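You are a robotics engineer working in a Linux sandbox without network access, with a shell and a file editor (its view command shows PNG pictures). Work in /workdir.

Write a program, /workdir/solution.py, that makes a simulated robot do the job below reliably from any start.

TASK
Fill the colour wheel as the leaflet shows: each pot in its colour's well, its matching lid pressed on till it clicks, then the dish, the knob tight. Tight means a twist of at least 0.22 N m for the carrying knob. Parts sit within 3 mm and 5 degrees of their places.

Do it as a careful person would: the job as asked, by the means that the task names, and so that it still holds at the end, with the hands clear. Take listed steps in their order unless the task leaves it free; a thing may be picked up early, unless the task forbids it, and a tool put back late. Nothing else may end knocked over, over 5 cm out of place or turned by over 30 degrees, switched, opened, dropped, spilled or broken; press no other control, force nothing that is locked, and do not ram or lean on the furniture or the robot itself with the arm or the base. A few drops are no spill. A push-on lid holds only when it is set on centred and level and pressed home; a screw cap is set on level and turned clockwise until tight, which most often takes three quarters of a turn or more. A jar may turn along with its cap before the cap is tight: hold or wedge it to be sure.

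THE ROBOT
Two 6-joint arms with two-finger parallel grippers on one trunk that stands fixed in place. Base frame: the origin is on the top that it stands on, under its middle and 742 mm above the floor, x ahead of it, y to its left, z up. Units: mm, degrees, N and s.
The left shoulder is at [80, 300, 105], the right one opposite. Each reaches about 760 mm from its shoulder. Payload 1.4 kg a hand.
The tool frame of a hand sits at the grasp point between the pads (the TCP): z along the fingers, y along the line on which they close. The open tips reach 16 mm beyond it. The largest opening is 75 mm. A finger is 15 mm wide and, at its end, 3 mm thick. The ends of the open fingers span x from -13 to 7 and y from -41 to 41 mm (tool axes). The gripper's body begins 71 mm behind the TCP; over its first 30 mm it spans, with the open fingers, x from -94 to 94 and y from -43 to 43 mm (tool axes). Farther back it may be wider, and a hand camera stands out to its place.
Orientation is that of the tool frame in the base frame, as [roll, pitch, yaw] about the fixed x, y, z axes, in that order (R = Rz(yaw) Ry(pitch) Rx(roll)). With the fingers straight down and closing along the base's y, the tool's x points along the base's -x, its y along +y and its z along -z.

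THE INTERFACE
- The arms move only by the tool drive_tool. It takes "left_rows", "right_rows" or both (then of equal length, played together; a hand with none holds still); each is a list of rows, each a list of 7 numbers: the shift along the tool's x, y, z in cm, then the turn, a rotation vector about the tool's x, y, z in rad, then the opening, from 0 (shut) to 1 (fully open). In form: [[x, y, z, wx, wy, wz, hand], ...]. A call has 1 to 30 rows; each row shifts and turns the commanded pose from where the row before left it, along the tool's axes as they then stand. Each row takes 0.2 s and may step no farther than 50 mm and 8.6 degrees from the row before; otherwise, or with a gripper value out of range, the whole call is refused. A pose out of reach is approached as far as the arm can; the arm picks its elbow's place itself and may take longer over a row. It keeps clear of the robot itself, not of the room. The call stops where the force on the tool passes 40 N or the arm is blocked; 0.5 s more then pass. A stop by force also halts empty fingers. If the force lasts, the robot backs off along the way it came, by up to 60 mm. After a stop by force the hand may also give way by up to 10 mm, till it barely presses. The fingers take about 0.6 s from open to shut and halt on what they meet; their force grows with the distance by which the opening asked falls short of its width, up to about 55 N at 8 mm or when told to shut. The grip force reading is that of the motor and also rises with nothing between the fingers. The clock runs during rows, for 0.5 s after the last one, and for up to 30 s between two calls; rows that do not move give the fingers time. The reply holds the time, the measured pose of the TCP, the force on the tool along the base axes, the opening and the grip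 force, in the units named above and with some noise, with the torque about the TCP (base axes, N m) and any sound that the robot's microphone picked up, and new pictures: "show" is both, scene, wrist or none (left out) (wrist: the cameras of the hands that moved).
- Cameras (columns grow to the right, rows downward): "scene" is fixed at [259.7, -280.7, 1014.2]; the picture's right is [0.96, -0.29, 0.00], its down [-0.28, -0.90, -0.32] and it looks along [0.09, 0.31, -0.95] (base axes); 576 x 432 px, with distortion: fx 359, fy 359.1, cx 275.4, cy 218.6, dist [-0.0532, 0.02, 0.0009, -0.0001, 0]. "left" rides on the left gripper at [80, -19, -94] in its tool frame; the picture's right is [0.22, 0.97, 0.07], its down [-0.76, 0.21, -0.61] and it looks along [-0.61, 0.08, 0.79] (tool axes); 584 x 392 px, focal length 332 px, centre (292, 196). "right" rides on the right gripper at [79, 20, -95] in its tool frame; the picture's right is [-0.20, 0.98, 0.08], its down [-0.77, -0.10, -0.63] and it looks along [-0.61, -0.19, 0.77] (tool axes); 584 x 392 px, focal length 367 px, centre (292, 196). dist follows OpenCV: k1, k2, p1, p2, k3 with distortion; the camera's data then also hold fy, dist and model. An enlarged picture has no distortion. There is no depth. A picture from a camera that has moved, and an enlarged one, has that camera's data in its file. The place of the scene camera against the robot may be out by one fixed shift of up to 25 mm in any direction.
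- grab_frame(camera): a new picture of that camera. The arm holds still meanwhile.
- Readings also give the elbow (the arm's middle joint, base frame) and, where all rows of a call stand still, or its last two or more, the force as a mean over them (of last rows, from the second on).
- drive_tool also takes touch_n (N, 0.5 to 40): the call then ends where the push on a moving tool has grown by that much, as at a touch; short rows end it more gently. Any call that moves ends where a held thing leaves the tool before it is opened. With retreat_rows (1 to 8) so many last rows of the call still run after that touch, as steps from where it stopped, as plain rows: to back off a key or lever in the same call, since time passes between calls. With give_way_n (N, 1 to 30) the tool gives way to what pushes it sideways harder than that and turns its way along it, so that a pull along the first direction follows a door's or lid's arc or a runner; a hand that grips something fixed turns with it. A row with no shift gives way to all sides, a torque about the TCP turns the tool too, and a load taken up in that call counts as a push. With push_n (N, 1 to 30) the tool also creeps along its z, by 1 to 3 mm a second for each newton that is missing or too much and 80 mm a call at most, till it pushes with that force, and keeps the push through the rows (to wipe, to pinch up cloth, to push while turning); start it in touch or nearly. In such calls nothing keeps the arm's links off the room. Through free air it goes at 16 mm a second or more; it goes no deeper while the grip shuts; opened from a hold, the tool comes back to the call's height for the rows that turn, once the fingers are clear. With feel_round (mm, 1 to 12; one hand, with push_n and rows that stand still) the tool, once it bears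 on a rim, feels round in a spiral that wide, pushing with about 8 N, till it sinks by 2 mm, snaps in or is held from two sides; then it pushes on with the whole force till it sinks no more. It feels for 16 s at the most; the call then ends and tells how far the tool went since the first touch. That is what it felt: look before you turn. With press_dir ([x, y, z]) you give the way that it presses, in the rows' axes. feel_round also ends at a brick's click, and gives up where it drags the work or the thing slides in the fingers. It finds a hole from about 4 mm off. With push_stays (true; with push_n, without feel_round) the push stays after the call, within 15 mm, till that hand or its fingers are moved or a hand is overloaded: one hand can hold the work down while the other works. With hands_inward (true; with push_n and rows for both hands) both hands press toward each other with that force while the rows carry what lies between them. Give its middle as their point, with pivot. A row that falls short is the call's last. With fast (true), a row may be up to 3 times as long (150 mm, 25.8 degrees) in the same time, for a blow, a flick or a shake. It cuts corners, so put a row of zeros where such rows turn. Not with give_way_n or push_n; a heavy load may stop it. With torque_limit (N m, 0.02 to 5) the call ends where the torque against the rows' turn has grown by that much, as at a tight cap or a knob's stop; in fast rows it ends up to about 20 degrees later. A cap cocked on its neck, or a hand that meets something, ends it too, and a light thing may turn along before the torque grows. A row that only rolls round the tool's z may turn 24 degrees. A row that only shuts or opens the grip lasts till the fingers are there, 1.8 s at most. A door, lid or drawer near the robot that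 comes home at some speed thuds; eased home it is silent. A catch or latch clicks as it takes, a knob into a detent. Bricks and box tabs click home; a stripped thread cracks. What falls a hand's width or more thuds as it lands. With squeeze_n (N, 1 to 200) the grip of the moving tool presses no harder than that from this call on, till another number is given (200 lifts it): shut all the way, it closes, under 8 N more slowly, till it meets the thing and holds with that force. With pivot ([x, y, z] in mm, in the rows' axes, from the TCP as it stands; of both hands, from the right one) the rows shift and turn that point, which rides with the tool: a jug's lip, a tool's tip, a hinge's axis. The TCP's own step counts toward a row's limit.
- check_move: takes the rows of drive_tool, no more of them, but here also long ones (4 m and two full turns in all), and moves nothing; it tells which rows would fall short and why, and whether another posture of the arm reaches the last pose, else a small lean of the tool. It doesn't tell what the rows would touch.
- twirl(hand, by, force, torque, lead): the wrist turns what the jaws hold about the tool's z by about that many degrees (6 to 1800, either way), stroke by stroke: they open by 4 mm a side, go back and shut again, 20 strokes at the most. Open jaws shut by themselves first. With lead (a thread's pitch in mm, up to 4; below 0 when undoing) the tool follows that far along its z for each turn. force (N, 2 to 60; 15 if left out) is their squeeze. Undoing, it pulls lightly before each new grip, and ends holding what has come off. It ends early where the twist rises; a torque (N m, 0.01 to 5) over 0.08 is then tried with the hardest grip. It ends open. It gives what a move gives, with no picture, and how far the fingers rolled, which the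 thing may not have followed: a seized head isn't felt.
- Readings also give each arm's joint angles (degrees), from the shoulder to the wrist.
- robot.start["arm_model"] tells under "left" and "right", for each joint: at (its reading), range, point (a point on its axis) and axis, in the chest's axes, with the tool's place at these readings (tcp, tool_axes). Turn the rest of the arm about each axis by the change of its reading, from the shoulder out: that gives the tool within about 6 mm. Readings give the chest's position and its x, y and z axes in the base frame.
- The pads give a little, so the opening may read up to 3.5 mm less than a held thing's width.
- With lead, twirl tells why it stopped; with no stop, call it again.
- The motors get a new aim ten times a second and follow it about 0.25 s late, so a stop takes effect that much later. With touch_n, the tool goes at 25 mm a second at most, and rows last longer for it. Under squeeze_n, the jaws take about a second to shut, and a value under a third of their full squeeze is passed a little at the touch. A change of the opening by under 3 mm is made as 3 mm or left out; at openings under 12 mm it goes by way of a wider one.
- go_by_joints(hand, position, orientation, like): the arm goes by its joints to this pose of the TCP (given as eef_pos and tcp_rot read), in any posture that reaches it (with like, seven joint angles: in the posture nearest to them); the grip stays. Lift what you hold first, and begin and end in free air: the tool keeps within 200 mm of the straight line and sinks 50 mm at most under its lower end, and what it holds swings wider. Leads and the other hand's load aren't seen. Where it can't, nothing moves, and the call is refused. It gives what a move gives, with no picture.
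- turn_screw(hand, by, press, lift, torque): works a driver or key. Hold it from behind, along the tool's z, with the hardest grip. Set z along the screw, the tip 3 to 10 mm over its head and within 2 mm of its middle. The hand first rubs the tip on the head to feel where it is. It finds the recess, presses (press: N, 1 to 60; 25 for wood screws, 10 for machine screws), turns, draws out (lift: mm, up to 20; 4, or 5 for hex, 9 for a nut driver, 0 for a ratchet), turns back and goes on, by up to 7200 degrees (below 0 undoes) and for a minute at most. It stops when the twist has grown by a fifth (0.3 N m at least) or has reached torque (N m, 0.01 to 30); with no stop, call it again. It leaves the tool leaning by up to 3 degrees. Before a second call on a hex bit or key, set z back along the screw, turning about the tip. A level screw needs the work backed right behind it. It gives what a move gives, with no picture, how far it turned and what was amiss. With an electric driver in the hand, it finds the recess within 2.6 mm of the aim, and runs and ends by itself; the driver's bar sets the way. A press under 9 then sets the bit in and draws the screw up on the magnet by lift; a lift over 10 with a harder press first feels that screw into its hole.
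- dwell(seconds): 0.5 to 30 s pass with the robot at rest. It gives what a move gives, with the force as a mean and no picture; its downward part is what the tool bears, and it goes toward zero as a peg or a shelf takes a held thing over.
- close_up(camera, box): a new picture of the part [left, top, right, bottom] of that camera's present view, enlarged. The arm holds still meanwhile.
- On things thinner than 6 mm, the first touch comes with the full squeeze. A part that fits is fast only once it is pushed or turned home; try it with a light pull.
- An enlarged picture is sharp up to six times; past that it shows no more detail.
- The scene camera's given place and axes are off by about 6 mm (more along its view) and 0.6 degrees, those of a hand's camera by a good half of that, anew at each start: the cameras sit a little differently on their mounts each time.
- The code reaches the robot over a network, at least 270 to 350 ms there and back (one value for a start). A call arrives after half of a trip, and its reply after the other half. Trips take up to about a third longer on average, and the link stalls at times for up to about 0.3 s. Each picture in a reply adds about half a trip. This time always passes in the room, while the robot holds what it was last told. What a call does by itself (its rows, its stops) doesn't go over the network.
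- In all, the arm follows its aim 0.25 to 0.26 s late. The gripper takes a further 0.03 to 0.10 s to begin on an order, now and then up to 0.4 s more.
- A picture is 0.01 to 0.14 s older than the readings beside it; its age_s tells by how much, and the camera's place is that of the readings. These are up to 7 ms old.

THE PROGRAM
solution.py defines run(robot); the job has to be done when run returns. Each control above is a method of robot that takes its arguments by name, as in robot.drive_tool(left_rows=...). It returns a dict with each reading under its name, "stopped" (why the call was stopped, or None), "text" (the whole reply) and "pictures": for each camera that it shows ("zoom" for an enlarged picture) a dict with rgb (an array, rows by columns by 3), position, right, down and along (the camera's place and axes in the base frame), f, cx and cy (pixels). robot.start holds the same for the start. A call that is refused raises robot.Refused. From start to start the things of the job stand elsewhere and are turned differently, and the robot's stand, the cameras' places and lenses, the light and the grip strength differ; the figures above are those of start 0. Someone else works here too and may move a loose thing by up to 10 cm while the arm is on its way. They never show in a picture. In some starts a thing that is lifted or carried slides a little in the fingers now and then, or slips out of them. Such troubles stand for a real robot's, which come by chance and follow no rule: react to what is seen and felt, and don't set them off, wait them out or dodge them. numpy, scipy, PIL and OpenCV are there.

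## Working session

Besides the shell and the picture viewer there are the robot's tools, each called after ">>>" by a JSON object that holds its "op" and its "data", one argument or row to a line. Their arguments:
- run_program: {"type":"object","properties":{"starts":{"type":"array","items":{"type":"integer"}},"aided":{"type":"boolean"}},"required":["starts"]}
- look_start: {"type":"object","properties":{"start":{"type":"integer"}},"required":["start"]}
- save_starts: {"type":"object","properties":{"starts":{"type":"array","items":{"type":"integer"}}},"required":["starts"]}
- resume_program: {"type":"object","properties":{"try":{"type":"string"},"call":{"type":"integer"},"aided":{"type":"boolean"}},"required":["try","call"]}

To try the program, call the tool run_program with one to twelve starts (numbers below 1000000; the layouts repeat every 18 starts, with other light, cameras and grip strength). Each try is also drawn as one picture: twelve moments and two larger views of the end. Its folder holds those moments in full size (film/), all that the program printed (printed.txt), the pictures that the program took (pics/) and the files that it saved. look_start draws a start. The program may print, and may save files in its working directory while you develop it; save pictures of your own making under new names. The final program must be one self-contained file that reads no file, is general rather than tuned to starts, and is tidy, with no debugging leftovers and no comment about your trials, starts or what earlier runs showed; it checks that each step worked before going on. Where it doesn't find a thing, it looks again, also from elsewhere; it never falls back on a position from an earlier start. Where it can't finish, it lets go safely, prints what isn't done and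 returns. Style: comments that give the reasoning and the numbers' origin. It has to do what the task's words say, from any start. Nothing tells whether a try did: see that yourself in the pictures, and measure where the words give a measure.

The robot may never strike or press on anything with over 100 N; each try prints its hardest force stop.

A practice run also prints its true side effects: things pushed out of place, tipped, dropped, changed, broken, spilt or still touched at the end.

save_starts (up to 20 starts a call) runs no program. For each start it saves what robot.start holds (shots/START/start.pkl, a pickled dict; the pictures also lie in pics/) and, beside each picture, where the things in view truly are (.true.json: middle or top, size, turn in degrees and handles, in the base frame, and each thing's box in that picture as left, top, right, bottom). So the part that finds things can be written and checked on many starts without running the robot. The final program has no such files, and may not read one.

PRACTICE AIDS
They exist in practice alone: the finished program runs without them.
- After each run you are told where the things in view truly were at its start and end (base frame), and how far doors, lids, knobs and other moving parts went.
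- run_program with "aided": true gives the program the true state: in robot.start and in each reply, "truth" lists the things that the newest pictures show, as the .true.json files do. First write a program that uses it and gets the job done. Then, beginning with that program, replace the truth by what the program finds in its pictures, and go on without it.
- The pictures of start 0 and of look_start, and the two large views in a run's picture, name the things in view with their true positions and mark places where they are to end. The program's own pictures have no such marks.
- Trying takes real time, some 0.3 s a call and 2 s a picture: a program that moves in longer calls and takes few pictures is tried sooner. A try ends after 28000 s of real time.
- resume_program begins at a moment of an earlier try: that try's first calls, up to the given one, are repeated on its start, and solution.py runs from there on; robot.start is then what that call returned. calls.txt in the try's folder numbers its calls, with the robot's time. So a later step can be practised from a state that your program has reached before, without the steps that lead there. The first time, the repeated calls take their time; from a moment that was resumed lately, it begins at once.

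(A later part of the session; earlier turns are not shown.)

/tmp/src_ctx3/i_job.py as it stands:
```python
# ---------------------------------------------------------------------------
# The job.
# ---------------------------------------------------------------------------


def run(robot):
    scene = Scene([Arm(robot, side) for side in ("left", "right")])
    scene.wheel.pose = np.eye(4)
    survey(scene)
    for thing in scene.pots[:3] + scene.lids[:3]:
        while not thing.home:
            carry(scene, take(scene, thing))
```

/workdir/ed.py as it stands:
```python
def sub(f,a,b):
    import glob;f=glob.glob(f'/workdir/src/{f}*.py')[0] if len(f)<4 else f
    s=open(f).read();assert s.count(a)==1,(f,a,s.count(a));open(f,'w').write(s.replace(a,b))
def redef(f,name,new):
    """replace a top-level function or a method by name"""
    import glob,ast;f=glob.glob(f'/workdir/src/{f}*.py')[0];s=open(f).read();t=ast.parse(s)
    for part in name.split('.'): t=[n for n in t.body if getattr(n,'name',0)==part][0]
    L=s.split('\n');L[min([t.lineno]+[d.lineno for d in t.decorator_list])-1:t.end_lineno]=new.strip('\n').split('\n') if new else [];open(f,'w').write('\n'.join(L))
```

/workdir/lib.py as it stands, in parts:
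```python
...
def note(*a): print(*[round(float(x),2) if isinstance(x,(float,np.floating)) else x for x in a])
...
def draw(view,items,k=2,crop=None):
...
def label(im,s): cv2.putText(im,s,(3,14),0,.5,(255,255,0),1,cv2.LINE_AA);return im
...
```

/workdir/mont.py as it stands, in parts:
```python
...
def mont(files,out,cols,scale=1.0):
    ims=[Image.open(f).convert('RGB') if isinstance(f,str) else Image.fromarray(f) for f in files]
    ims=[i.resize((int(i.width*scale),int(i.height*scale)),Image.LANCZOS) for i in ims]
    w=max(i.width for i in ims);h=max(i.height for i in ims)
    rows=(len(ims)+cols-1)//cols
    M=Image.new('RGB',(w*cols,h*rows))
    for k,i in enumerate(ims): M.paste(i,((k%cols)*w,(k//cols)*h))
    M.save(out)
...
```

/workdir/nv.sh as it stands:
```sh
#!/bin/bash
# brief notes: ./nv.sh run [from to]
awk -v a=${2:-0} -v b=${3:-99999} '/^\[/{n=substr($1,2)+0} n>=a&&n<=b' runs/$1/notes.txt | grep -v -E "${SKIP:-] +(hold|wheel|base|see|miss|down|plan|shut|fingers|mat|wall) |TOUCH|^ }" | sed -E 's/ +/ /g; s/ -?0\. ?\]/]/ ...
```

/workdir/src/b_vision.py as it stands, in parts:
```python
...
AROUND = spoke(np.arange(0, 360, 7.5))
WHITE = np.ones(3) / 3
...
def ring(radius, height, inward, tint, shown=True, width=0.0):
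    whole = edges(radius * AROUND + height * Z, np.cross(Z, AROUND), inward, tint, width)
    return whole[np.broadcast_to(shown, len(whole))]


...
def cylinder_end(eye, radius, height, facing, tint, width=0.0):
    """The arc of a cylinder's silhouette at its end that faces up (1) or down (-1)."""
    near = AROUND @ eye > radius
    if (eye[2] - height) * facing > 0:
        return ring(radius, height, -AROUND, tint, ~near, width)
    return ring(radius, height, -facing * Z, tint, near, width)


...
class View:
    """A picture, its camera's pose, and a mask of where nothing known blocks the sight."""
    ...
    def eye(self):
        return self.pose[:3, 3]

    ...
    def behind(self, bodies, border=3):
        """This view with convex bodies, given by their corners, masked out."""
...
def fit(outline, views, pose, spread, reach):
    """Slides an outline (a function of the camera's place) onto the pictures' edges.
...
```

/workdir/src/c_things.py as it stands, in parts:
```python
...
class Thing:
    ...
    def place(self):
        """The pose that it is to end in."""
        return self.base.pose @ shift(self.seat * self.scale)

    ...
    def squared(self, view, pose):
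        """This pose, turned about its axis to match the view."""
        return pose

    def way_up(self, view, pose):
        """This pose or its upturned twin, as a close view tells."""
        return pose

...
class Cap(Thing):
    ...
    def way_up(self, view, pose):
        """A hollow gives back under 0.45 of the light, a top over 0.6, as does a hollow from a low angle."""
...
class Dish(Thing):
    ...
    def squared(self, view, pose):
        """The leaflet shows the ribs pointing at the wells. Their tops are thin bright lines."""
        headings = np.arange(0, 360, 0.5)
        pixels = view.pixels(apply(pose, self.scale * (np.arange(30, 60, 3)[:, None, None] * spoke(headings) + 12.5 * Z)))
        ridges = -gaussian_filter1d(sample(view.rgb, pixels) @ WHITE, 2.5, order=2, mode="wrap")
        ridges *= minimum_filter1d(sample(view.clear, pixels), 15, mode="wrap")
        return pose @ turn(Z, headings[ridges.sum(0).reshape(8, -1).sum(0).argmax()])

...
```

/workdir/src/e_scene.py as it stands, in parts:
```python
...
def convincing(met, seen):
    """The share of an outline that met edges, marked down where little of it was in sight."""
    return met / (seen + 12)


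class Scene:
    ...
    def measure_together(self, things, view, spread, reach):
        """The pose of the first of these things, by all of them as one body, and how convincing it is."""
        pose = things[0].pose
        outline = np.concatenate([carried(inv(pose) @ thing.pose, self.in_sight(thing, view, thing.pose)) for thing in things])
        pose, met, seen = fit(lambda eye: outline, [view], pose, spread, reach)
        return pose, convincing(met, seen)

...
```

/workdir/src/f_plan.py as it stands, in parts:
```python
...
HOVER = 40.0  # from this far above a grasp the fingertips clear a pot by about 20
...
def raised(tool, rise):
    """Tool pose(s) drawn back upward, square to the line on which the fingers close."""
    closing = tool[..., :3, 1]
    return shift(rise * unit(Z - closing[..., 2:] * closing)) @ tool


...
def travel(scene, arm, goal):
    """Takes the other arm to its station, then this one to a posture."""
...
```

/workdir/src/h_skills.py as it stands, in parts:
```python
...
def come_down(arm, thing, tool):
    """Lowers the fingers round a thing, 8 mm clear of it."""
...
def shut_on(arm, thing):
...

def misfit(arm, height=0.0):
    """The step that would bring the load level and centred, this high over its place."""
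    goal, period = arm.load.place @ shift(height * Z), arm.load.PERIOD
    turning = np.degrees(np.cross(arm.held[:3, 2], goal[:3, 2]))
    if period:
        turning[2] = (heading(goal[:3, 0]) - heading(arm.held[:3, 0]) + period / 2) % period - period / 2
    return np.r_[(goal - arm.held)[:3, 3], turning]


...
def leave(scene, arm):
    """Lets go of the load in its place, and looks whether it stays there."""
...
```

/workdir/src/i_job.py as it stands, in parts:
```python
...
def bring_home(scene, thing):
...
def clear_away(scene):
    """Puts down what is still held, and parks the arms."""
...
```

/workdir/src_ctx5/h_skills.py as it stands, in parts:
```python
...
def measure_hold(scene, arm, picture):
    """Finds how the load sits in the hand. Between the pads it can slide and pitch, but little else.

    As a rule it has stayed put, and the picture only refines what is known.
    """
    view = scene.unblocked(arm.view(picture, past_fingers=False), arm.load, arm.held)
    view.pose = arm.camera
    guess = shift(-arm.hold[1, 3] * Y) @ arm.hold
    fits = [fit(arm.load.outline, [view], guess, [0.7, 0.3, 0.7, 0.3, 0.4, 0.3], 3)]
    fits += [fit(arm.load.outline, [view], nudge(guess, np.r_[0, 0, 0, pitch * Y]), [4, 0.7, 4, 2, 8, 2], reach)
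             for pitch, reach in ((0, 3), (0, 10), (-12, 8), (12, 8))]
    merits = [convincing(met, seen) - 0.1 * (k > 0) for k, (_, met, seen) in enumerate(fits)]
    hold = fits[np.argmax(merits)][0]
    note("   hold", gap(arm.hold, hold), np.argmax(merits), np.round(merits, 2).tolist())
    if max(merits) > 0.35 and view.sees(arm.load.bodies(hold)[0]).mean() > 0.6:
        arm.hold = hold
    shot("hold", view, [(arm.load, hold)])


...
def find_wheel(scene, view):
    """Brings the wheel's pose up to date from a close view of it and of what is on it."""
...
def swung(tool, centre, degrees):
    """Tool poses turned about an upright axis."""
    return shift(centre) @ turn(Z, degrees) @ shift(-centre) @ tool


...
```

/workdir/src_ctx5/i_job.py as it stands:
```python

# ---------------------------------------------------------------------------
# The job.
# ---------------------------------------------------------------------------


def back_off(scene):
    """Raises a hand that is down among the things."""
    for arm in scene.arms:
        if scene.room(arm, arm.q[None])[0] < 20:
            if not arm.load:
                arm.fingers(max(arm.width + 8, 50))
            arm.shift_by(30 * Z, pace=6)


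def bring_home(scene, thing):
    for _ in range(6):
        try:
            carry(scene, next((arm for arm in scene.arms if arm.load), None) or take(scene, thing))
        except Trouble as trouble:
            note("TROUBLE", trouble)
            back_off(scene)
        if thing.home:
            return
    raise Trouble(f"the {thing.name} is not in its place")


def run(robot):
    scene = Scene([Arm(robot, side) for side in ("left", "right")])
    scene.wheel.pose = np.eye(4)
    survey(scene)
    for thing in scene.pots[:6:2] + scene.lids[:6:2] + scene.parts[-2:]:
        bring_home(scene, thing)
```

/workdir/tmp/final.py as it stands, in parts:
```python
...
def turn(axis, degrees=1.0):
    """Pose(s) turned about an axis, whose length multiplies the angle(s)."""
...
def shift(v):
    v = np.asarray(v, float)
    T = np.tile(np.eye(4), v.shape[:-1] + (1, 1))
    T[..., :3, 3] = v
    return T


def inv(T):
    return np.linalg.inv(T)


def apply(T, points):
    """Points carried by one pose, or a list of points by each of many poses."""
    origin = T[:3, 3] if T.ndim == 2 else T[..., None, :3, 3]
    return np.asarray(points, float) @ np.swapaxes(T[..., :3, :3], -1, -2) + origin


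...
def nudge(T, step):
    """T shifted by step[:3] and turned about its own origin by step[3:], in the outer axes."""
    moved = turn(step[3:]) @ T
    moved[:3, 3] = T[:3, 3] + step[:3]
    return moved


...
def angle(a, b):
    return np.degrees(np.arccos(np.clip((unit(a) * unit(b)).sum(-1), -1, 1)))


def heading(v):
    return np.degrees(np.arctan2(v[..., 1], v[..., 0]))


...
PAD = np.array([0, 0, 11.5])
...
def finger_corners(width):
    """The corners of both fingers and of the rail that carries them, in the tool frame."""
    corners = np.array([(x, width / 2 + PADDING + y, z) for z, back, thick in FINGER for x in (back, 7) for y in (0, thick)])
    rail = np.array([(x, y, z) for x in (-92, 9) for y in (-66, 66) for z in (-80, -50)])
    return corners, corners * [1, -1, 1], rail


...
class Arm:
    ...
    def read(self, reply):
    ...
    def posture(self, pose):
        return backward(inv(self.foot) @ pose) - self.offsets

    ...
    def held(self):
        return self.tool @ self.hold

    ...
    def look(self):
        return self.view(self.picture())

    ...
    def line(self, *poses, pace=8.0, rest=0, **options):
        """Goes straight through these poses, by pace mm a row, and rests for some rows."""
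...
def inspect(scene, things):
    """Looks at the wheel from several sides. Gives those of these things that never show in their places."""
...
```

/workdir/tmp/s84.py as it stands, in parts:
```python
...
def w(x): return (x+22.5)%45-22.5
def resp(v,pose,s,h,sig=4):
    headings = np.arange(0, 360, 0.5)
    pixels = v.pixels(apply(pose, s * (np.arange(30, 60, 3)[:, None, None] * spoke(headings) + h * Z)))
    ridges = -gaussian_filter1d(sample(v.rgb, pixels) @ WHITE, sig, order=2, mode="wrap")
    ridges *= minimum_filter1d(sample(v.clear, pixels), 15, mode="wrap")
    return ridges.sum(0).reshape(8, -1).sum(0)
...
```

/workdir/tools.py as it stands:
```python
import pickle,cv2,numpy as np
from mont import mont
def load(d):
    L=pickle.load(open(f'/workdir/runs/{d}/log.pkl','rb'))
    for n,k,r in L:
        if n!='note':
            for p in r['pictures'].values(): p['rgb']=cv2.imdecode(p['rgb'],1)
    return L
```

```bash
cd /workdir && cat > tmp/s85.py <<'E'
from lib import *
R=pickle.load(open('tmp/dishviews.pkl','rb'))
def mk(r):
    v=View.__new__(View);v.__dict__.update(r['view']);v.rgb=v.rgb.astype('f4');v.clear=v.clear.astype('f4');return v
o=[]
for run,ks in [('047_start180',(0,1,7)),('047_start195',(5,7,10)),('050_start210',(4,5,8)),('048_start190',(6,9,12))]:
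    H=[r for r in R if r['run']==run and r['kind']=='hold']
    for k in ks:
        r=H[k];d=Dish('d',3*WHITE);d.scale=r['scale']
        o.append(label(draw(mk(r),[(d,r['pose'])],1)[:230].copy(),f"{run} {r['call']}"))
mont(o,'tmp/a.png',3)
E
./py tmp/s85.py; SKIP=XXX ./nv.sh 050_start210 640 665 | cut -c1-170
```

```text
[640 1642s] hold [ 1. 0.3 1. 0. -0.1] 0 [0.72, 0.62, 0.62, 0.12, 0.02]
[640 1642s] plan dish held cost 2.28 direct 2.28 stops 1
[640 1642s] put dish final [49. 35. 72. 32. -2. -3.]
[642 1648s] aside [-144.9 38.8] 0.44 1.89
[643 1653s] hold [-0. -0. -0. -0. -0.] 0 [0.58, 0.48, 0.48, 0.09, 0.08]
[643 1653s] wheel [-0.6 -0.8 1.2 0.2 -0. 0.2] 0.57
[644 1658s] hold [ 0.1 0. -0. -0. 0.] 0 [0.59, 0.49, 0.49, 0.08, 0.11]
[645 1660s] hold [ 0. -0. 0. 0. 0.] 0 [0.59, 0.49, 0.49, 0.08, 0.04]
[645 1660s] levelled [-2.3 -1.5 -3.2 -0.5 0.8 -0.1]
[646 1662s] hold [-0. 0. 0. -0. -0.] 0 [0.58, 0.48, 0.47, 0.07, 0.08]
[646 1662s] poised 0 [-0.2 -0.7 7. 0. 0.8] [0. 0.]
[647 1668s] hold [ 2.7 0.3 -3.1 -0.5 11.9 0.6] 4 [0.14, 0.02, 0.08, -0.01, 0.47]
[647 1668s] peck [ 7.4 -0.4 29.3 -0.6 9.5] seen 31.53 [-1.2 -1. 2.8]
[648 1670s] hold [ 0. -0.2 0. 0. 0.] 0 [0.57, 0.47, 0.47, 0.08, 0.22]
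[649 1673s] hold [ 0. -0.1 0.2 0. -0.2] 0 [0.39, 0.29, 0.12, 0.09, -0.1]
[649 1673s] levelled [-0.7 -2.9 -4.8 -2.3 -1.5 3.5]
[650 1674s] hold [-0.1 0. 0. 0. -0.] 0 [0.36, 0.29, 0.26, 0.13, -0.03]
[650 1674s] poised 0 [-2.1 0.2 7.1 -2.7 0.9] [-1.5 -1.5]
[651 1680s] hold [-0.3 0. -0. 0. 0.1] 0 [0.41, 0.31, 0.16, 0.09, 0.27]
[651 1680s] peck [ 4.3 0.6 31.8 -3.2 -1.2] seen 32.25 [1.7 0.9 2.7]
[652 1682s] hold [-0. -0. 0. -0. 0.] 0 [0.41, 0.31, 0.2, 0.1, -0.1]
[653 1684s] hold [-0. 0. 0. 0. -0.] 0 [0.39, 0.29, 0.29, 0.09, -0.1]
[653 1684s] levelled [-2.6 -2. -6.7 -1. 1.1 4.1]
[654 1685s] hold [ 0.1 -0.1 -0.3 -0. -0.] 0 [0.43, 0.33, 0.33, 0.09, -0.1]
[654 1685s] poised 0 [-3. -1. 6.1 0.2 1.2] [-1.1 -2.5]
[655 1691s] hold [-0.1 0. -0.3 -0. 0.1] 0 [0.43, 0.33, 0.33, 0.09, -0.1]
[655 1691s] peck [ 3.2 -2.6 31.8 -0.2 -0.7] seen 32.12 [1.3 1.1 2.2]
[656 1693s] hold [ 0. 0.1 -0. 0. 0.] 0 [0.41, 0.31, 0.31, 0.07, -0.1]
[657 1695s] hold [-0.1 0.1 0.3 -0. 0.] 0 [0.43, 0.33, 0.33, 0.12, -0.08]
[657 1695s] levelled [-2.4 -1.8 -6.7 -1. 0.9 -1.5]
[658 1696s] hold [ 0.1 -0.1 -0.2 0. 0.] 0 [0.43, 0.33, 0.33, 0.1, -0.1]
[658 1696s] poised 0 [-2.4 0.9 6.7 -0.1 1.3] [-2.6 -0.8]
[659 1702s] hold [-0. 0. -0.2 -0. 0.2] 0 [0.46, 0.36, 0.36, 0.06, -0.08]
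[659 1702s] peck [ 4.1 -0. 31.8 -0.6 -0.9] seen 32.25 [1.5 1.2 2.5]
[660 1704s] hold [-0. 0.1 0.2 -0. 0.1] 0 [0.43, 0.33, 0.33, 0.14, -0.08]
[661 1706s] hold [ 0.1 -0.1 -0. 0. 0.] 0 [0.41, 0.38, 0.27, 0.1, -0.06]
[661 1706s] levelled [-3.7 -2.8 -0.9 -0.8 1.1 5.4]
[662 1708s] hold [ 0.2 0.1 -0.2 0. 0.1] 0 [0.44, 0.31, 0.34, 0.08, -0.1]
[662 1708s] poised 0 [-3.8 -0.2 6.6 0.6 1.4] [-3.4 -3.9]
[663 1714s] hold [ 0. -0. -0.2 0. 0.1] 0 [0.44, 0.34, 0.34, 0.06, -0.08]
[663 1714s] peck [ 1.6 -0.3 31.2 0.2 -0.4] seen 31.35 [ 0.2 -0.1 2.7]
[664 1716s] hold [ 0. -0.1 -0. -0. 0.] 0 [0.41, 0.31, 0.31, 0.1, -0.1]
[665 1718s] hold [ 0. 0. -0. -0. 0.] 0 [0.39, 0.33, 0.33, 0.09, -0.1]
[665 1718s] levelled [-1.6 -3. -4.2 -1.1 0.6 4.4]
```

View /workdir/tmp/a.png

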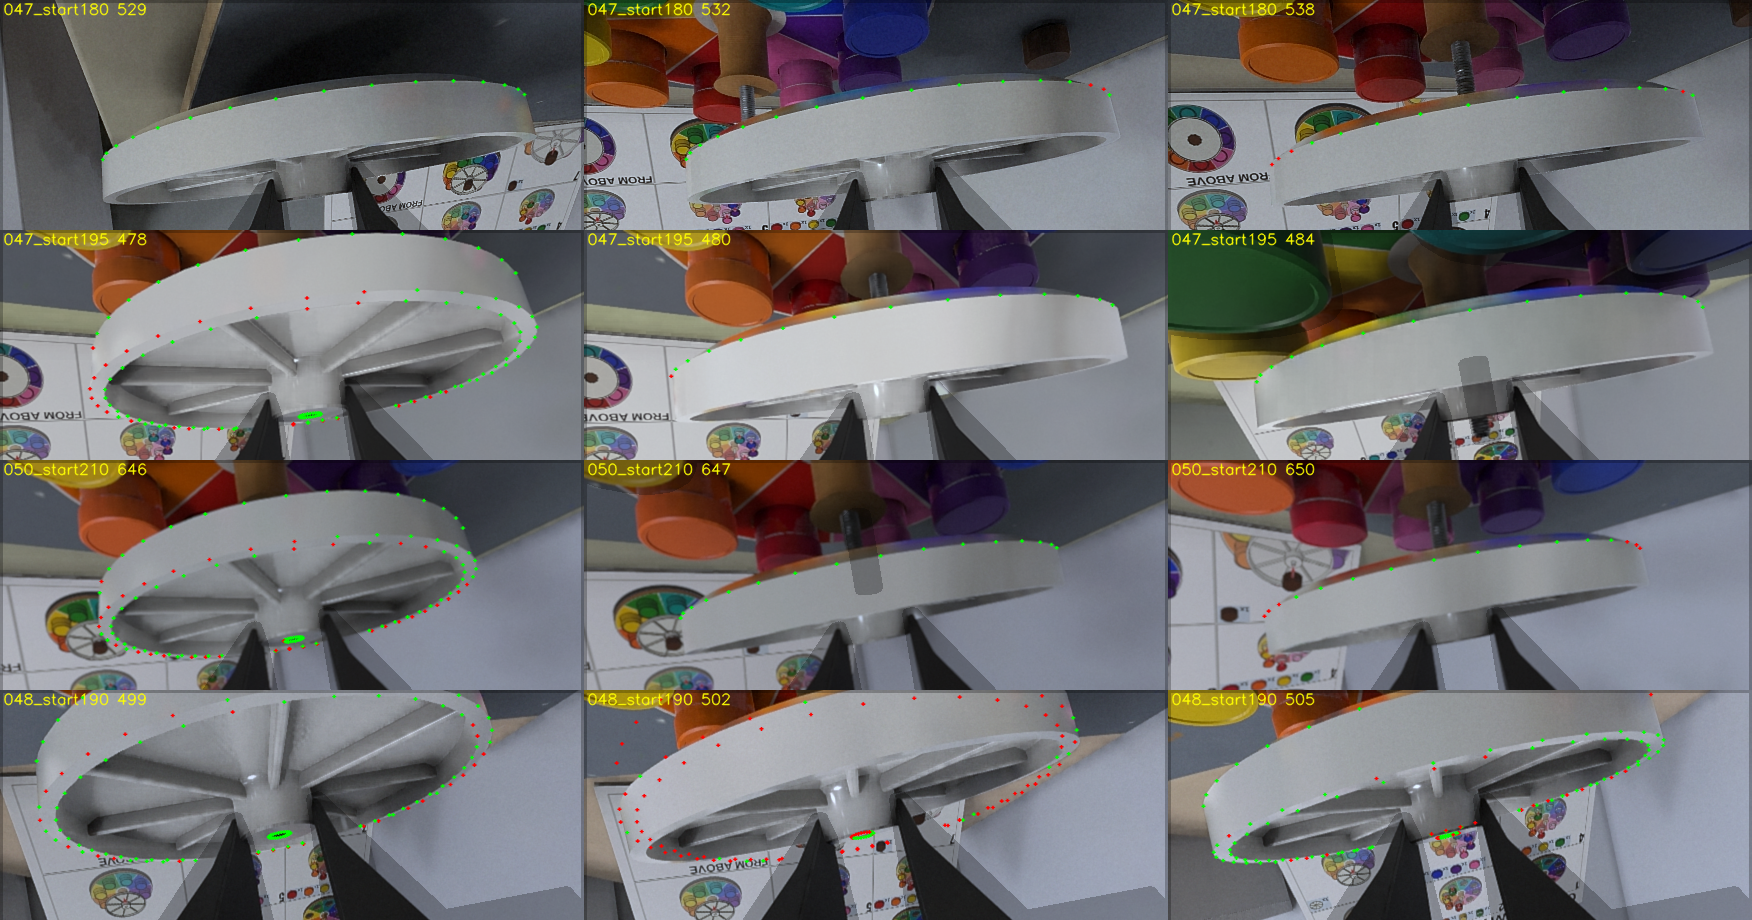

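```bash
cd /workdir && cat > tmp/s86.py <<'E'
exec(open('tmp/s84.py').read().split('import sys')[0])
for run in sorted({r['run'] for r in R}):
    A=[r for r in R if r['run']==run]
    k=[i for i,r in enumerate(A) if r['kind']=='hold'][0]
    a=[resp(mk(r),r['pose'],r['scale'],10.2,3).argmax()/2 for r in A[k-1:k+1]]
    e=[apply(inv(r['pose']),mk(r).eye)[2] for r in A[k-1:k+1]]
    hm=[r for r in A if r['kind']=='home'][0]
    print(run,A[k-1]['kind'],w(a[1]-a[0]),np.round(e),round(apply(inv(hm['pose']),mk(hm).eye)[2]))
E
./py tmp/s86.py; grep -n "squared\|way_up\|PERIOD" src/[a-z]_*.py; sed -n '/^def leave/,$p' src/h_skills.py; sed -n '/^def advance/,/^def bring_home/p' src/i_job.py; cat ed.py
```

```text
044_start184 hover 0.0 [108.  70.] 114
044_start185 hover 0.0 [107.  67.] 112
044_start187 hover 0.5 [84. 45.] 67
044_start192 hover 0.5 [83. 43.] 48
047_start180 hover -1.5 [68. 26.] 62
047_start181 hover -1.5 [128.  85.] 127
047_start186 hover 0.5 [135.  97.] 139
047_start188 hover 1.0 [103.  66.] 110
047_start189 hover 0.5 [98. 60.] 95
047_start195 hover 0.0 [82. 45.] 61
048_start190 hover 1.0 [88. 50.] 69
048_start191 hover 0.0 [118.  78.] 124
048_start193 hover 0.0 [105.  66.] 106
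048_start194 hover 0.5 [98. 62.] 108
048_start196 hover 0.5 [101.  64.] 110
048_start197 hover 1.0 [80. 42.] 93
048_start200 hover 0.0 [135.  95.] 138
048_start203 hover 0.5 [101.  64.] 89
050_start204 hover 0.5 [141. 101.] 145
050_start205 hover 1.5 [83. 47.] 88
050_start207 hover 0.5 [108.  65.] 110
050_start209 hover 0.5 [118.  81.] 125
050_start210 hover 0.5 [89. 48.] 62
050_start212 hover 0.5 [98. 62.] 102
src/c_things.py:17:    PERIOD = 0  # the turn after which it looks the same; 0 if it is round
src/c_things.py:66:    def squared(self, view, pose):
src/c_things.py:70:    def way_up(self, view, pose):
src/c_things.py:121:    def way_up(self, view, pose):
src/c_things.py:166:    GRIP, ENTRY, PERIOD = 13.0, 32.6, 45  # it is held by its hub, above its eight ribs
src/c_things.py:175:    def squared(self, view, pose):
src/e_scene.py:319:                    thing.pose = thing.way_up(self.unblocked(view, thing, pose), pose)
src/f_plan.py:202:            costs, tools = zip(*(best_headings(scene, holder, thing, stop, hold, narrow, thing.PERIOD) for stop in stops))
src/h_skills.py:26:        arm.hold = arm.load.squared(view.behind(finger_corners(arm.width), 5), hold)
src/h_skills.py:135:    goal, period = arm.load.place @ shift(height * Z), arm.load.PERIOD
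def leave(scene, arm):
    """Lets go of the load in its place, and looks whether it stays there."""
    thing = arm.load
    thing.home = True
    let_go(arm, thing.place)
    view = arm.look()
    try:
        find_wheel(scene, view)
        if sits(scene, thing, view):
            return
    except Trouble:
        pass  # other views follow
    if inspect(scene, [thing]):
        thing.lose()
        raise Trouble(f"the {thing.name} does not sit in its place")

def advance(scene, thing, anew):
    """Takes a thing on from wherever it is: home, or to a spot from which it can be taken better."""
    arm = holder(scene)
    if not arm:
        if thing.pose is None:
            search(scene, thing)
        if thing.is_on(thing.pose) and not thing.REST:
            thing.home = True
            return
        if thing is scene.dish:
            rehearse(scene, thing)
        arm, anew = take(scene, thing), False
        if not thing.is_on(arm.held):
            arm.line(raised(arm.tool, HOVER))
            measure_hold(scene, arm, arm.picture())
    if not (arm.clicks or thing.is_on(arm.held)):
        carry(scene, arm, anew)
    if arm.load in scene.lids:
        press_home(scene, arm)
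    if arm.load is scene.knob:
        screw(scene, arm)
    if arm.load:
        leave(scene, arm)


def bring_home(scene, thing):
def sub(f,a,b):
    import glob;f=glob.glob(f'/workdir/src/{f}*.py')[0] if len(f)<4 else f
    s=open(f).read();assert s.count(a)==1,(f,a,s.count(a));open(f,'w').write(s.replace(a,b))
def redef(f,name,new):
    """replace a top-level function or a method by name"""
    import glob,ast;f=glob.glob(f'/workdir/src/{f}*.py')[0];s=open(f).read();t=ast.parse(s)
    for part in name.split('.'): t=[n for n in t.body if getattr(n,'name',0)==part][0]
    L=s.split('\n');L[min([t.lineno]+[d.lineno for d in t.decorator_list])-1:t.end_lineno]=new.strip('\n').split('\n') if new else [];open(f,'w').write('\n'.join(L))
```

```bash
cd /workdir && cp -r src tmp/src_v1 && cat > tmp/e1.py <<'E'
from ed import *
redef('c_','Thing.squared','')
redef('c_','Thing.way_up','''
    def oriented(self, view, pose):
        """This pose, with what the outline leaves open (the way up, the turn) taken from a close view."""
        return pose

    def turning(self, pose):
        """The turn about its axis that this pose lacks to match its place."""
        lack = heading(self.place[:3, 0]) - heading(pose[:3, 0])
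        return self.PERIOD and (lack + self.PERIOD / 2) % self.PERIOD - self.PERIOD / 2
''')
sub('c_','def way_up(self, view, pose):','def oriented(self, view, pose):')
sub('c_','''def squared(self, view, pose):
        """The leaflet shows the ribs pointing at the wells. Their tops are thin bright lines."""''','''def oriented(self, view, pose):
        """The leaflet shows the ribs pointing at the wells. Their tops, 10.2 up, are thin bright lines."""''')
sub('c_','+ 12.5 * Z)))','+ 10.2 * Z)))')
sub('c_','@ WHITE, 2.5, order=2','@ WHITE, 3, order=2')
sub('e_','thing.way_up(','thing.oriented(')
sub('h_','arm.hold = arm.load.squared(view.behind(finger_corners(arm.width), 5), hold)','arm.hold = hold')
redef('h_','misfit','''
def misfit(arm, height=0.0):
    """The step that would bring the load level and centred, this high over its place."""
    goal = arm.load.place @ shift(height * Z)
    tilting = np.degrees(np.cross(arm.held[:3, 2], goal[:3, 2]))
    return np.r_[(goal - arm.held)[:3, 3], tilting[:2], arm.load.turning(arm.held)]
''')
s=open('src/h_skills.py').read().rstrip('\n')+'''


def square_up(scene, arm):
    """Turns the dish on the post until its ribs point at the wells. They show well only with the hand raised."""
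    dish = arm.load
    for _ in range(3):
        tool = arm.tool
        leave(scene, arm)
        travel(scene, arm, arm.posture(raised(tool, HOVER)))
        view = arm.look()
        find_wheel(scene, view)
        pose, _ = scene.measure_together([dish], view, [4, 4, 2, 1, 1, 1], 5)
        turning = dish.turning(dish.oriented(view, pose))
        note("ribs", turning)
        if abs(turning) < 2.5:  # half of the 5 degrees allowed; the view errs by about 1
            return
        come_down(arm, dish, tool)
        shut_on(arm, dish)
        arm.line(swung(arm.tool, arm.held[:3, 3], turning), rest=1)
'''
open('src/h_skills.py','w').write(s+'\n')
sub('i_','''    if arm.load is scene.knob:
        screw''','''    if arm.load is scene.dish:
        square_up(scene, arm)
    if arm.load is scene.knob:
        screw''')
E
./py tmp/e1.py; sed -n 58,78p src/c_things.py
cat > tmp/s87.py <<'E'
from lib import *
R=pickle.load(open('tmp/dishviews.pkl','rb'))
def mk(r):
    v=View.__new__(View);v.__dict__.update(r['view']);v.rgb=v.rgb.astype('f4');v.clear=v.clear.astype('f4');return v
def sketch(self, eye):
    parts = [cylinder_end(eye, 74, 4, -1, WHITE)]
    if eye[2] > 17:
        parts += [ring(75, 15.8, -AROUND, WHITE), ring(71.5, 15.8, AROUND, WHITE)]
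    if eye[2] > 30: parts.append(ring(4.35, 23.4, AROUND, WHITE)[::2])
    return parts
Dish.sketch=sketch
o=[]
for run,ks in [('047_start180',(0,1,7)),('047_start195',(5,7,10)),('050_start210',(4,5,8)),('048_start190',(6,9,12))]:
    H=[r for r in R if r['run']==run and r['kind']=='hold'];hold=H[0]['pose']
    for k,r in enumerate(H):
        d=Dish('d',3*WHITE);d.scale=r['scale'];view=mk(r)
        guess = shift(-hold[1, 3] * Y) @ hold
        fits = [fit(d.outline, [view], guess, [0.7, 0.3, 0.7, 0.3, 0.4, 0.3], 3)]
        fits += [fit(d.outline, [view], nudge(guess, np.r_[0, 0, 0, pitch * Y]), [4, 0.7, 4, 2, 8, 2], reach) for pitch, reach in ((0, 3), (0, 10), (-12, 8), (12, 8))]
        merits = [convincing(met, seen) - 0.1 * (k > 0) for k, (_, met, seen) in enumerate(fits)]
        if max(merits)>.35: hold=fits[np.argmax(merits)][0]
        print(run,r['call'],np.array(merits),apply(inv(hold),PAD),apply(inv(r['pose']),PAD),round(apply(inv(hold),view.eye)[2]),round(apply(inv(r['pose']),view.eye)[2]))
        if k in ks: o.append(label(draw(view,[(d,hold)],1)[:230].copy(),f"{run} {r['call']}"))
mont(o,'tmp/a.png',3)
E
./py tmp/s87.py
```

```text
            self.last_seen = self.pose[:3, 3]
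        self.pose, self.home = None, False

    def is_on(self, pose):
        """Whether in this pose it is on its place, if not yet pressed or turned home."""
        offset = (pose - self.place)[:3, 3]
        return norm(offset[:2]) < 5 and offset[2] < self.REST + 3 and angle(pose[:3, 2], Z) < 7


    def oriented(self, view, pose):
        """This pose, with what the outline leaves open (the way up, the turn) taken from a close view."""
        return pose

    def turning(self, pose):
        """The turn about its axis that this pose lacks to match its place."""
        lack = heading(self.place[:3, 0]) - heading(pose[:3, 0])
        return self.PERIOD and (lack + self.PERIOD / 2) % self.PERIOD - self.PERIOD / 2

    def middle(self, pose=None):
        return apply(self.pose if pose is None else pose, self.height / 2 * Z)

047_start180 529 [0.64 0.54 0.54 0.1  0.2 ] [ 1.25  0.76 21.31] [ 0.96  0.56 21.48] 26 26
047_start180 532 [0.53 0.43 0.43 0.14 0.26] [ 1.33  0.8  21.28] [ 1.46 -0.18 21.47] 26 26
047_start180 533 [0.58 0.48 0.13 0.16 0.33] [ 1.4   0.84 21.32] [ 0.95 -1.23 21.47] 26 25
047_start180 534 [0.54 0.45 0.45 0.16 0.2 ] [ 1.38  0.85 21.29] [ 1.04 -1.23 21.51] 26 25
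047_start180 535 [0.53 0.42 0.42 0.17 0.2 ] [ 1.33  0.81 21.28] [ 0.93 -1.17 21.53] 26 25
047_start180 536 [0.53 0.43 0.43 0.12 0.33] [ 1.28  0.73 21.32] [ 0.78 -1.1  21.54] 26 26
047_start180 537 [0.53 0.44 0.44 0.17 0.13] [ 1.16  0.6  21.29] [ 0.61 -1.15 20.34] 22 23
047_start180 538 [0.49 0.39 0.39 0.14 0.19] [ 1.23  0.62 21.36] [-0.41 -1.51 20.42] 21 22
047_start180 539 [0.51 0.41 0.42 0.12 0.14] [ 1.24  0.69 21.33] [-0.34 -1.51 20.57] 21 22
047_start180 540 [0.47 0.37 0.37 0.21 0.15] [ 1.27  0.67 21.34] [-1.12 -1.46 20.6 ] 21 22
047_start180 541 [0.58 0.48 0.49 0.14 0.26] [ 1.55  0.95 21.23] [-1.59 -1.28 21.23] 24 24
047_start195 471 [0.82 0.72 0.72 0.15 0.07] [ 2.57 -0.05 21.6 ] [ 2.56 -0.05 21.62] 45 45
047_start195 474 [0.7  0.6  0.62 0.14 0.11] [ 2.6  -0.08 21.58] [ 2.58 -0.42 21.61] 45 45
047_start195 475 [0.7  0.6  0.6  0.06 0.13] [ 2.6  -0.07 21.59] [ 1.53 -2.1  21.61] 45 45
047_start195 476 [0.73 0.62 0.62 0.14 0.1 ] [ 2.61 -0.07 21.58] [ 1.54 -2.1  21.58] 45 45
047_start195 477 [0.71 0.61 0.61 0.05 0.09] [ 2.58 -0.08 21.58] [ 1.52 -2.09 21.59] 45 45
047_start195 478 [0.7  0.6  0.6  0.04 0.07] [ 2.6  -0.07 21.57] [ 1.55 -2.1  21.6 ] 45 45
047_start195 479 [0.14 0.03 0.08 0.04 0.44] [ 2.13  0.02 22.07] [ 1.18 -1.4  22.41] 21 21
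047_start195 480 [ 0.54  0.45  0.44  0.13 -0.06] [ 2.09  0.02 22.07] [ 0.93 -1.99 22.35] 21 21
047_start195 481 [0.59 0.49 0.49 0.18 0.26] [ 2.29  0.07 21.99] [-0.72 -1.95 22.69] 23 22
047_start195 482 [0.6  0.47 0.48 0.2  0.39] [ 2.27  0.1  21.97] [-1.33 -1.63 22.54] 23 22
047_start195 484 [0.62 0.52 0.52 0.1  0.39] [ 2.87 -0.1  21.68] [-1.9  -1.37 22.04] 20 20
050_start210 640 [0.76 0.66 0.66 0.13 0.08] [ 0.91 -0.09 22.19] [ 0.92 -0.09 22.18] 48 48
050_start210 643 [0.59 0.49 0.49 0.15 0.06] [ 0.98 -0.09 22.16] [ 0.91 -0.27 22.15] 48 48
050_start210 644 [0.65 0.54 0.55 0.1  0.05] [ 0.98 -0.08 22.14] [ 0.56 -0.82 22.17] 48 48
050_start210 645 [0.62 0.52 0.52 0.13 0.15] [ 0.96 -0.09 22.17] [-0.14 -0.98 22.19] 48 48
050_start210 646 [0.64 0.55 0.55 0.1  0.1 ] [ 0.95 -0.09 22.18] [-0.17 -0.95 22.2 ] 48 48
050_start210 647 [0.12 0.08 0.07 0.01 0.34] [ 0.95 -0.09 22.18] [-0.1  -0.47 22.27] 48 20
050_start210 648 [0.18 0.07 0.1  0.03 0.39] [ 0.21  0.02 22.34] [-0.13 -0.44 22.33] 20 20
050_start210 649 [ 0.46  0.36  0.23  0.08 -0.1 ] [ 0.24  0.11 22.27] [ 0.01 -0.46 22.43] 20 20
050_start210 650 [ 0.45  0.35  0.35  0.09 -0.1 ] [ 0.22  0.14 22.25] [-0.02 -0.39 22.41] 20 20
050_start210 651 [ 0.47  0.37  0.37  0.09 -0.1 ] [ 0.13  0.11 22.2 ] [ 0.07 -0.21 22.11] 20 20
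050_start210 652 [ 0.42  0.32  0.2   0.13 -0.1 ] [-0.01  0.07 22.21] [-0.08 -0.22 22.11] 20 20
050_start210 653 [0.4  0.3  0.29 0.12 0.29] [ 0.21  0.12 22.2 ] [-0.06 -0.2  22.11] 19 20
050_start210 654 [0.41 0.31 0.3  0.1  0.3 ] [ 0.23  0.09 22.23] [-0.34 -0.34 22.03] 19 20
050_start210 655 [ 0.42  0.32  0.3   0.06 -0.1 ] [ 0.31  0.11 22.15] [-0.47 -0.34 21.81] 19 19
048_start190 491 [0.79 0.69 0.69 0.11 0.14] [ 2.45  0.28 19.86] [ 2.43  0.28 19.87] 50 50
048_start190 494 [0.65 0.56 0.56 0.17 0.09] [ 2.45  0.27 19.88] [ 2.18 -1.14 19.88] 50 50
048_start190 495 [0.69 0.59 0.59 0.13 0.07] [ 2.39  0.24 19.85] [ 2.16 -1.13 19.86] 50 50
048_start190 496 [0.75 0.65 0.65 0.32 0.11] [ 2.41  0.26 19.89] [ 2.15 -1.12 19.89] 50 50
048_start190 497 [0.75 0.65 0.65 0.3  0.1 ] [ 2.4   0.28 19.87] [ 2.15 -1.14 19.85] 50 50
048_start190 498 [0.76 0.66 0.66 0.21 0.08] [ 2.39  0.27 19.88] [ 2.13 -1.11 19.89] 50 50
048_start190 499 [0.7  0.6  0.61 0.11 0.1 ] [ 2.41  0.28 19.84] [ 2.13 -1.12 19.85] 50 50
048_start190 500 [0.21 0.13 0.12 0.12 0.51] [ 2.16  0.24 20.19] [ 1.63 -1.15 20.72] 30 30
048_start190 501 [0.53 0.42 0.3  0.2  0.03] [ 2.32  0.19 20.19] [ 3.08 -0.7  18.4 ] 30 31
048_start190 502 [0.64 0.56 0.35 0.17 0.12] [ 2.29  0.17 20.15] [ 2.95 -1.22 19.7 ] 30 49
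048_start190 503 [0.6  0.5  0.5  0.08 0.08] [ 2.29  0.17 20.1 ] [ 2.03 -1.15 20.18] 30 30
048_start190 504 [0.6  0.5  0.34 0.13 0.01] [ 2.36  0.21 20.11] [ 1.78 -1.52 20.1 ] 30 30
048_start190 505 [0.68 0.58 0.58 0.11 0.06] [ 2.37  0.18 20.03] [ 1.79 -1.55 20.04] 31 30
048_start190 506 [0.68 0.58 0.58 0.13 0.03] [ 2.36  0.18 20.  ] [ 1.78 -1.55 20.02] 31 31
```

View /workdir/tmp/a.png

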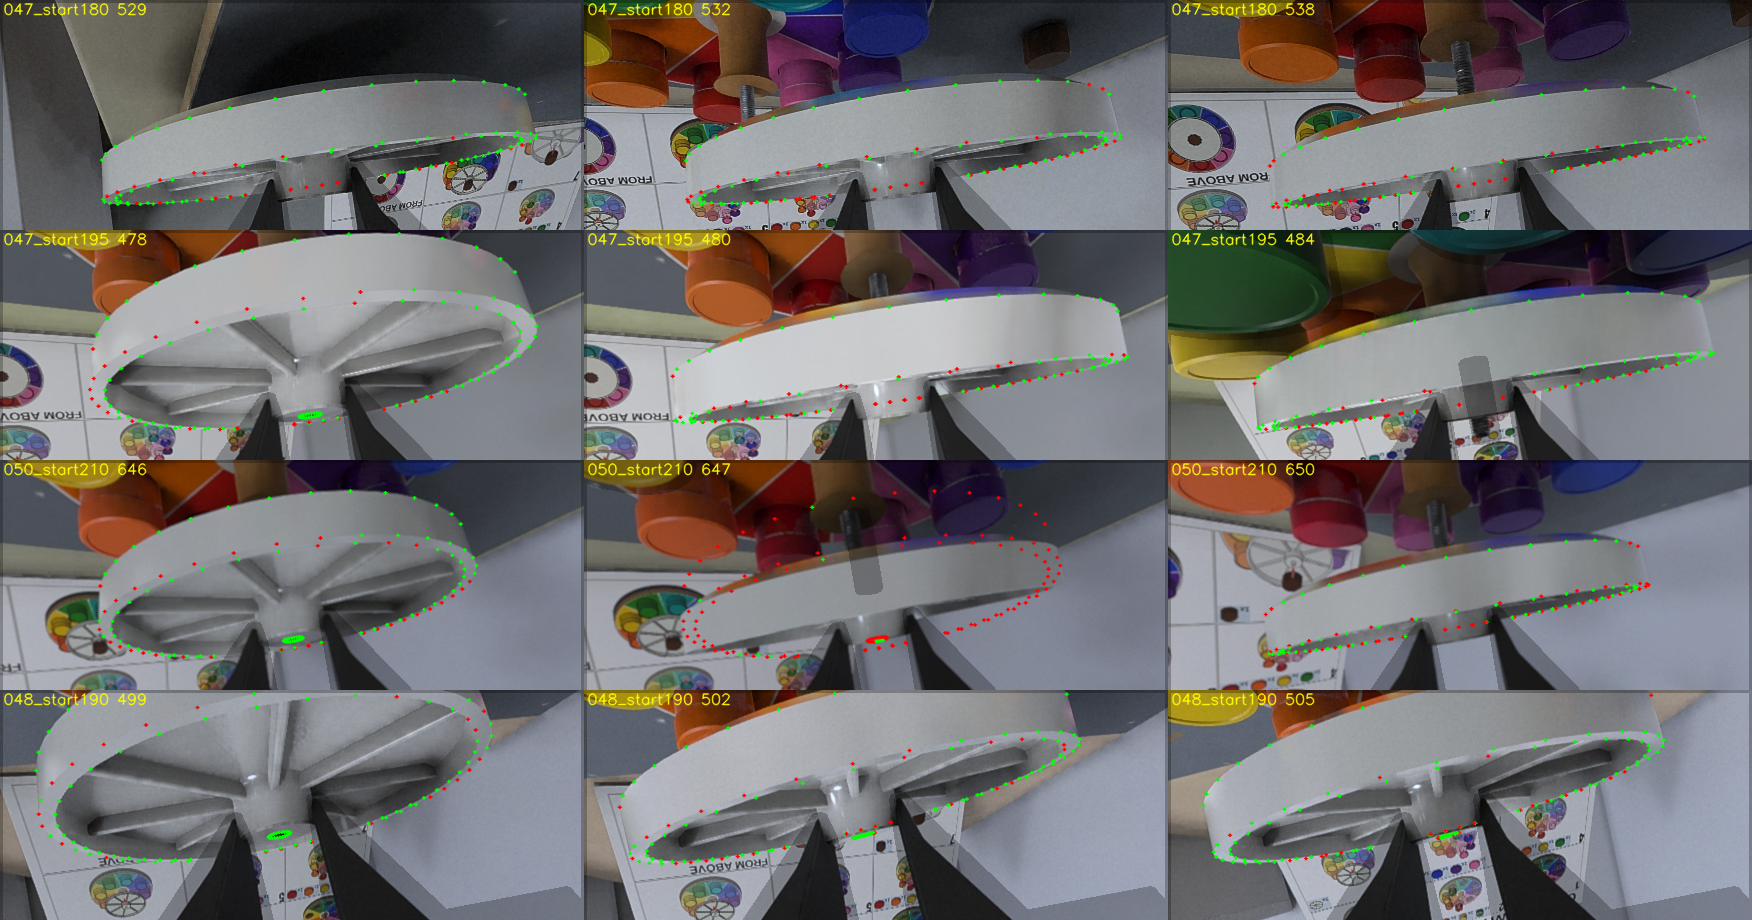

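```bash
cd /workdir && cat > tmp/e2.py <<'E'
from ed import *
sub('c_','''< 7


    def oriented''','''< 7

    def oriented''')
redef('c_','Dish.sketch','''
    def sketch(self, eye):
        # From low down, the hub hides the far side of the rim.
        shown = (eye[2] > 17) & ((eye[2] > 50) | (angle(AROUND, -eye * [1, 1, 0]) > 22))
        return [cylinder_end(eye, 74, 4, -1, WHITE), ring(75, 15.8, -AROUND, WHITE, shown),
                ring(71.5, 15.8, AROUND, WHITE, shown), ring(4.35, 23.4, AROUND, WHITE, eye[2] > 30)[::2]]
''')
E
./py tmp/e2.py; sed -i 's/^Dish.sketch=sketch//' tmp/s87.py; ./py tmp/s87.py | grep -E " (479|647|648|500|502|538|653) "; cat exp.sh; ls exp | tail -5; grep -n "take dish\|check dish" runs/048_start197/notes.txt runs/047_start195/notes.txt runs/050_start210/notes.txt; cat build.sh; sed -n '/^def run/,$p' src/i_job.py
```

```text
047_start180 538 [0.53 0.43 0.43 0.2  0.19] [ 1.23  0.62 21.35] [-0.41 -1.51 20.42] 21 22
047_start195 479 [0.15 0.04 0.09 0.04 0.48] [ 2.13  0.02 22.07] [ 1.18 -1.4  22.41] 21 21
050_start210 647 [0.14 0.08 0.07 0.03 0.37] [ 0.4   0.03 22.3 ] [-0.1  -0.47 22.27] 20 20
050_start210 648 [0.53 0.43 0.43 0.11 0.41] [ 0.23  0.07 22.34] [-0.13 -0.44 22.33] 20 20
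050_start210 653 [0.43 0.33 0.33 0.07 0.33] [ 0.22  0.12 22.2 ] [-0.06 -0.2  22.11] 19 20
048_start190 500 [0.21 0.13 0.2  0.12 0.45] [ 1.96  0.45 20.2 ] [ 1.63 -1.15 20.72] 30 30
048_start190 502 [0.6  0.51 0.35 0.16 0.1 ] [ 2.3   0.18 20.18] [ 2.95 -1.22 19.7 ] 30 49
#!/bin/bash
# ./exp.sh FILE RUN CALL : FILE defines job(scene)
cd /workdir; ./build.sh
python3 - $2 $3 >> solution.py <<'P'
import sys,pickle,zlib,base64;sys.path.insert(0,'/workdir')
from tools import load
L=load(sys.argv[1]);c=int(sys.argv[2])
st=[r[-1] for n,k,r in L if n=='note' and k in('shot','state') and r[1]<=c][-1]
first={'arm_model':L[0][2]['arm_model'],'pictures':{k:{**p,'rgb':p['rgb']*0} for k,p in L[0][2]['pictures'].items()}}
print('import zlib,base64\nRESUME=zlib.decompress(base64.b64decode(%r))\n_job=lambda robot:job(resumed(robot))'%base64.b64encode(zlib.compress(pickle.dumps((st,first)))))
P
cat $1 >> solution.py; python3 -m py_compile solution.py
p5.py
p6.py
p7.py
p8.py
p9.py
runs/048_start197/notes.txt:564:[477 1213s]  take dish right [11. 41. 77. 20. 2. -0.] pitch 42.27 lean 0.0 tilt 0.27
runs/048_start197/notes.txt:582:[495 1260s]   check dish [-0. -0. -0. 0. -0. -0.] 0.59 0.05
runs/048_start197/notes.txt:584:[497 1266s]   check dish [ 0.3 -0.1 -0.2 -0.2 -0.1 0. ] 0.66 0.08
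runs/047_start195/notes.txt:710:[462 1132s]  take dish right [ 7. 35. 87. 16. 2. 4.] pitch 42.56 lean 0.0 tilt 0.56
runs/047_start195/notes.txt:761:[488 1196s]   check dish [-0. 0. -0. -0. -0. -0.] 0.56 0.03
runs/047_start195/notes.txt:765:[490 1203s]   check dish [ 0.7 0.5 -0.7 -0.2 -0.1 0. ] 0.72 0.45
runs/050_start210/notes.txt:699:[635 1633s]  take dish right [ 17. 27. 100. 13. -2. -3.] pitch 42.41 lean 0.0 tilt 0.41
runs/050_start210/notes.txt:751:[672 1733s]   check dish [-0. -0. 0. 0. -0.1 -0. ] 0.46 0.01
runs/050_start210/notes.txt:753:[674 1740s]   check dish [ 0.3 0. -0.1 -0.2 -0.2 0. ] 0.67 0.24
#!/bin/bash
cd /workdir; cat src/[a-z]_*.py src/dev.py > solution.py; python3 -m py_compile solution.py
def run(robot):
    scene = Scene([Arm(robot, side) for side in ("left", "right")])
    try:
        survey(scene)
        assemble(scene)
        print("The colour wheel is filled and its knob is tight.")
    except Trouble as trouble:
        print(f"Stopped, as {trouble}. Not done: {', '.join(part.name for part in scene.parts if not part.home)}.")
    clear_away(scene)
```

```bash
cd /workdir; cat > exp/r1.py <<'E'

def job(scene):
    orig = Dish.oriented
    Dish.oriented = lambda s, v, p: orig(s, v, p) @ turn(Z, 0 if s.home else 14)
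    bring_home(scene, scene.dish)
    print(inspect(scene, [scene.dish]))
    clear_away(scene)
E
SKIP=XXX ./nv.sh 047_start195 455 464 | cut -c1-140; ./exp.sh exp/r1.py 047_start195 460
```

```text
[455 1108s] > stops so far: 1, the hardest at 41 N
[456 1109s] > stops so far: 1, the hardest at 41 N
[456 1109s] wheel [ 0.3 0.5 1.6 0.5 -0.1] 0.47
[456 1109s] check red lid [-0.4 0.5 -0.5 -0.3 0.4] 0.47 0.81
[456 1109s] check orange lid [-0.4 -0.7 -0. -0.1 -0.2] 0.38 0.77
[456 1109s] check yellow lid [ 0.4 0.1 0. -0. 0.2] 0.07 0.41
[456 1109s] check green lid [-0.1 -0.5 -0.5 -0.3 0.1] 0.31 0.1
[456 1109s] check teal lid [ 0.1 -0.4 -0.3 -0.7 1.2] 0.36 0.2
[456 1109s] check blue lid [ 0.1 -1.1 -1.9 -0.9 0.2] 0.43 0.37
[456 1109s] check purple lid [-1. -0.2 0.5 -2.2 1.3] 0.42 0.95
[456 1109s] check pink lid [ 0.1 -0.1 0. -0.3 -0.5] 0.4 0.1
[457 1117s] > stops so far: 1, the hardest at 41 N
[458 1120s] > stops so far: 1, the hardest at 41 N
[459 1121s] > stops so far: 1, the hardest at 41 N
[459 1121s] wheel [ 1.4 -0.4 1. 0. -0.2 0.5] 0.57
[459 1121s] check yellow lid [-0.3 -0.1 1.1 -0.4 -0.3] 0.43 0.37
[459 1121s] check green lid [-1.2 0.8 1. 1.2 -0.2 0.1] 0.46 1.14
[459 1121s] plan dish cost 4.32 direct 4.32 stops 1
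[460 1126s] > stops so far: 1, the hardest at 41 N
[461 1131s] > stops so far: 1, the hardest at 41 N
[462 1132s] > stops so far: 1, the hardest at 41 N
[462 1132s] see dish 0.84 [-0.2 4.4 -0.8] at [ 101.9 -306.9 -0.1] tilt 0.56
[462 1132s] plan dish cost 3.4 direct 3.4 stops 1
[462 1132s] take dish right [ 7. 35. 87. 16. 2. 4.] pitch 42.56 lean 0.0 tilt 0.56
[463 1134s] > stops so far: 1, the hardest at 41 N
[464 1136s] > stops so far: 1, the hardest at 41 N
[464 1136s] down [ 0.3 1.3 1.5 -0. 0. 0.3]
```

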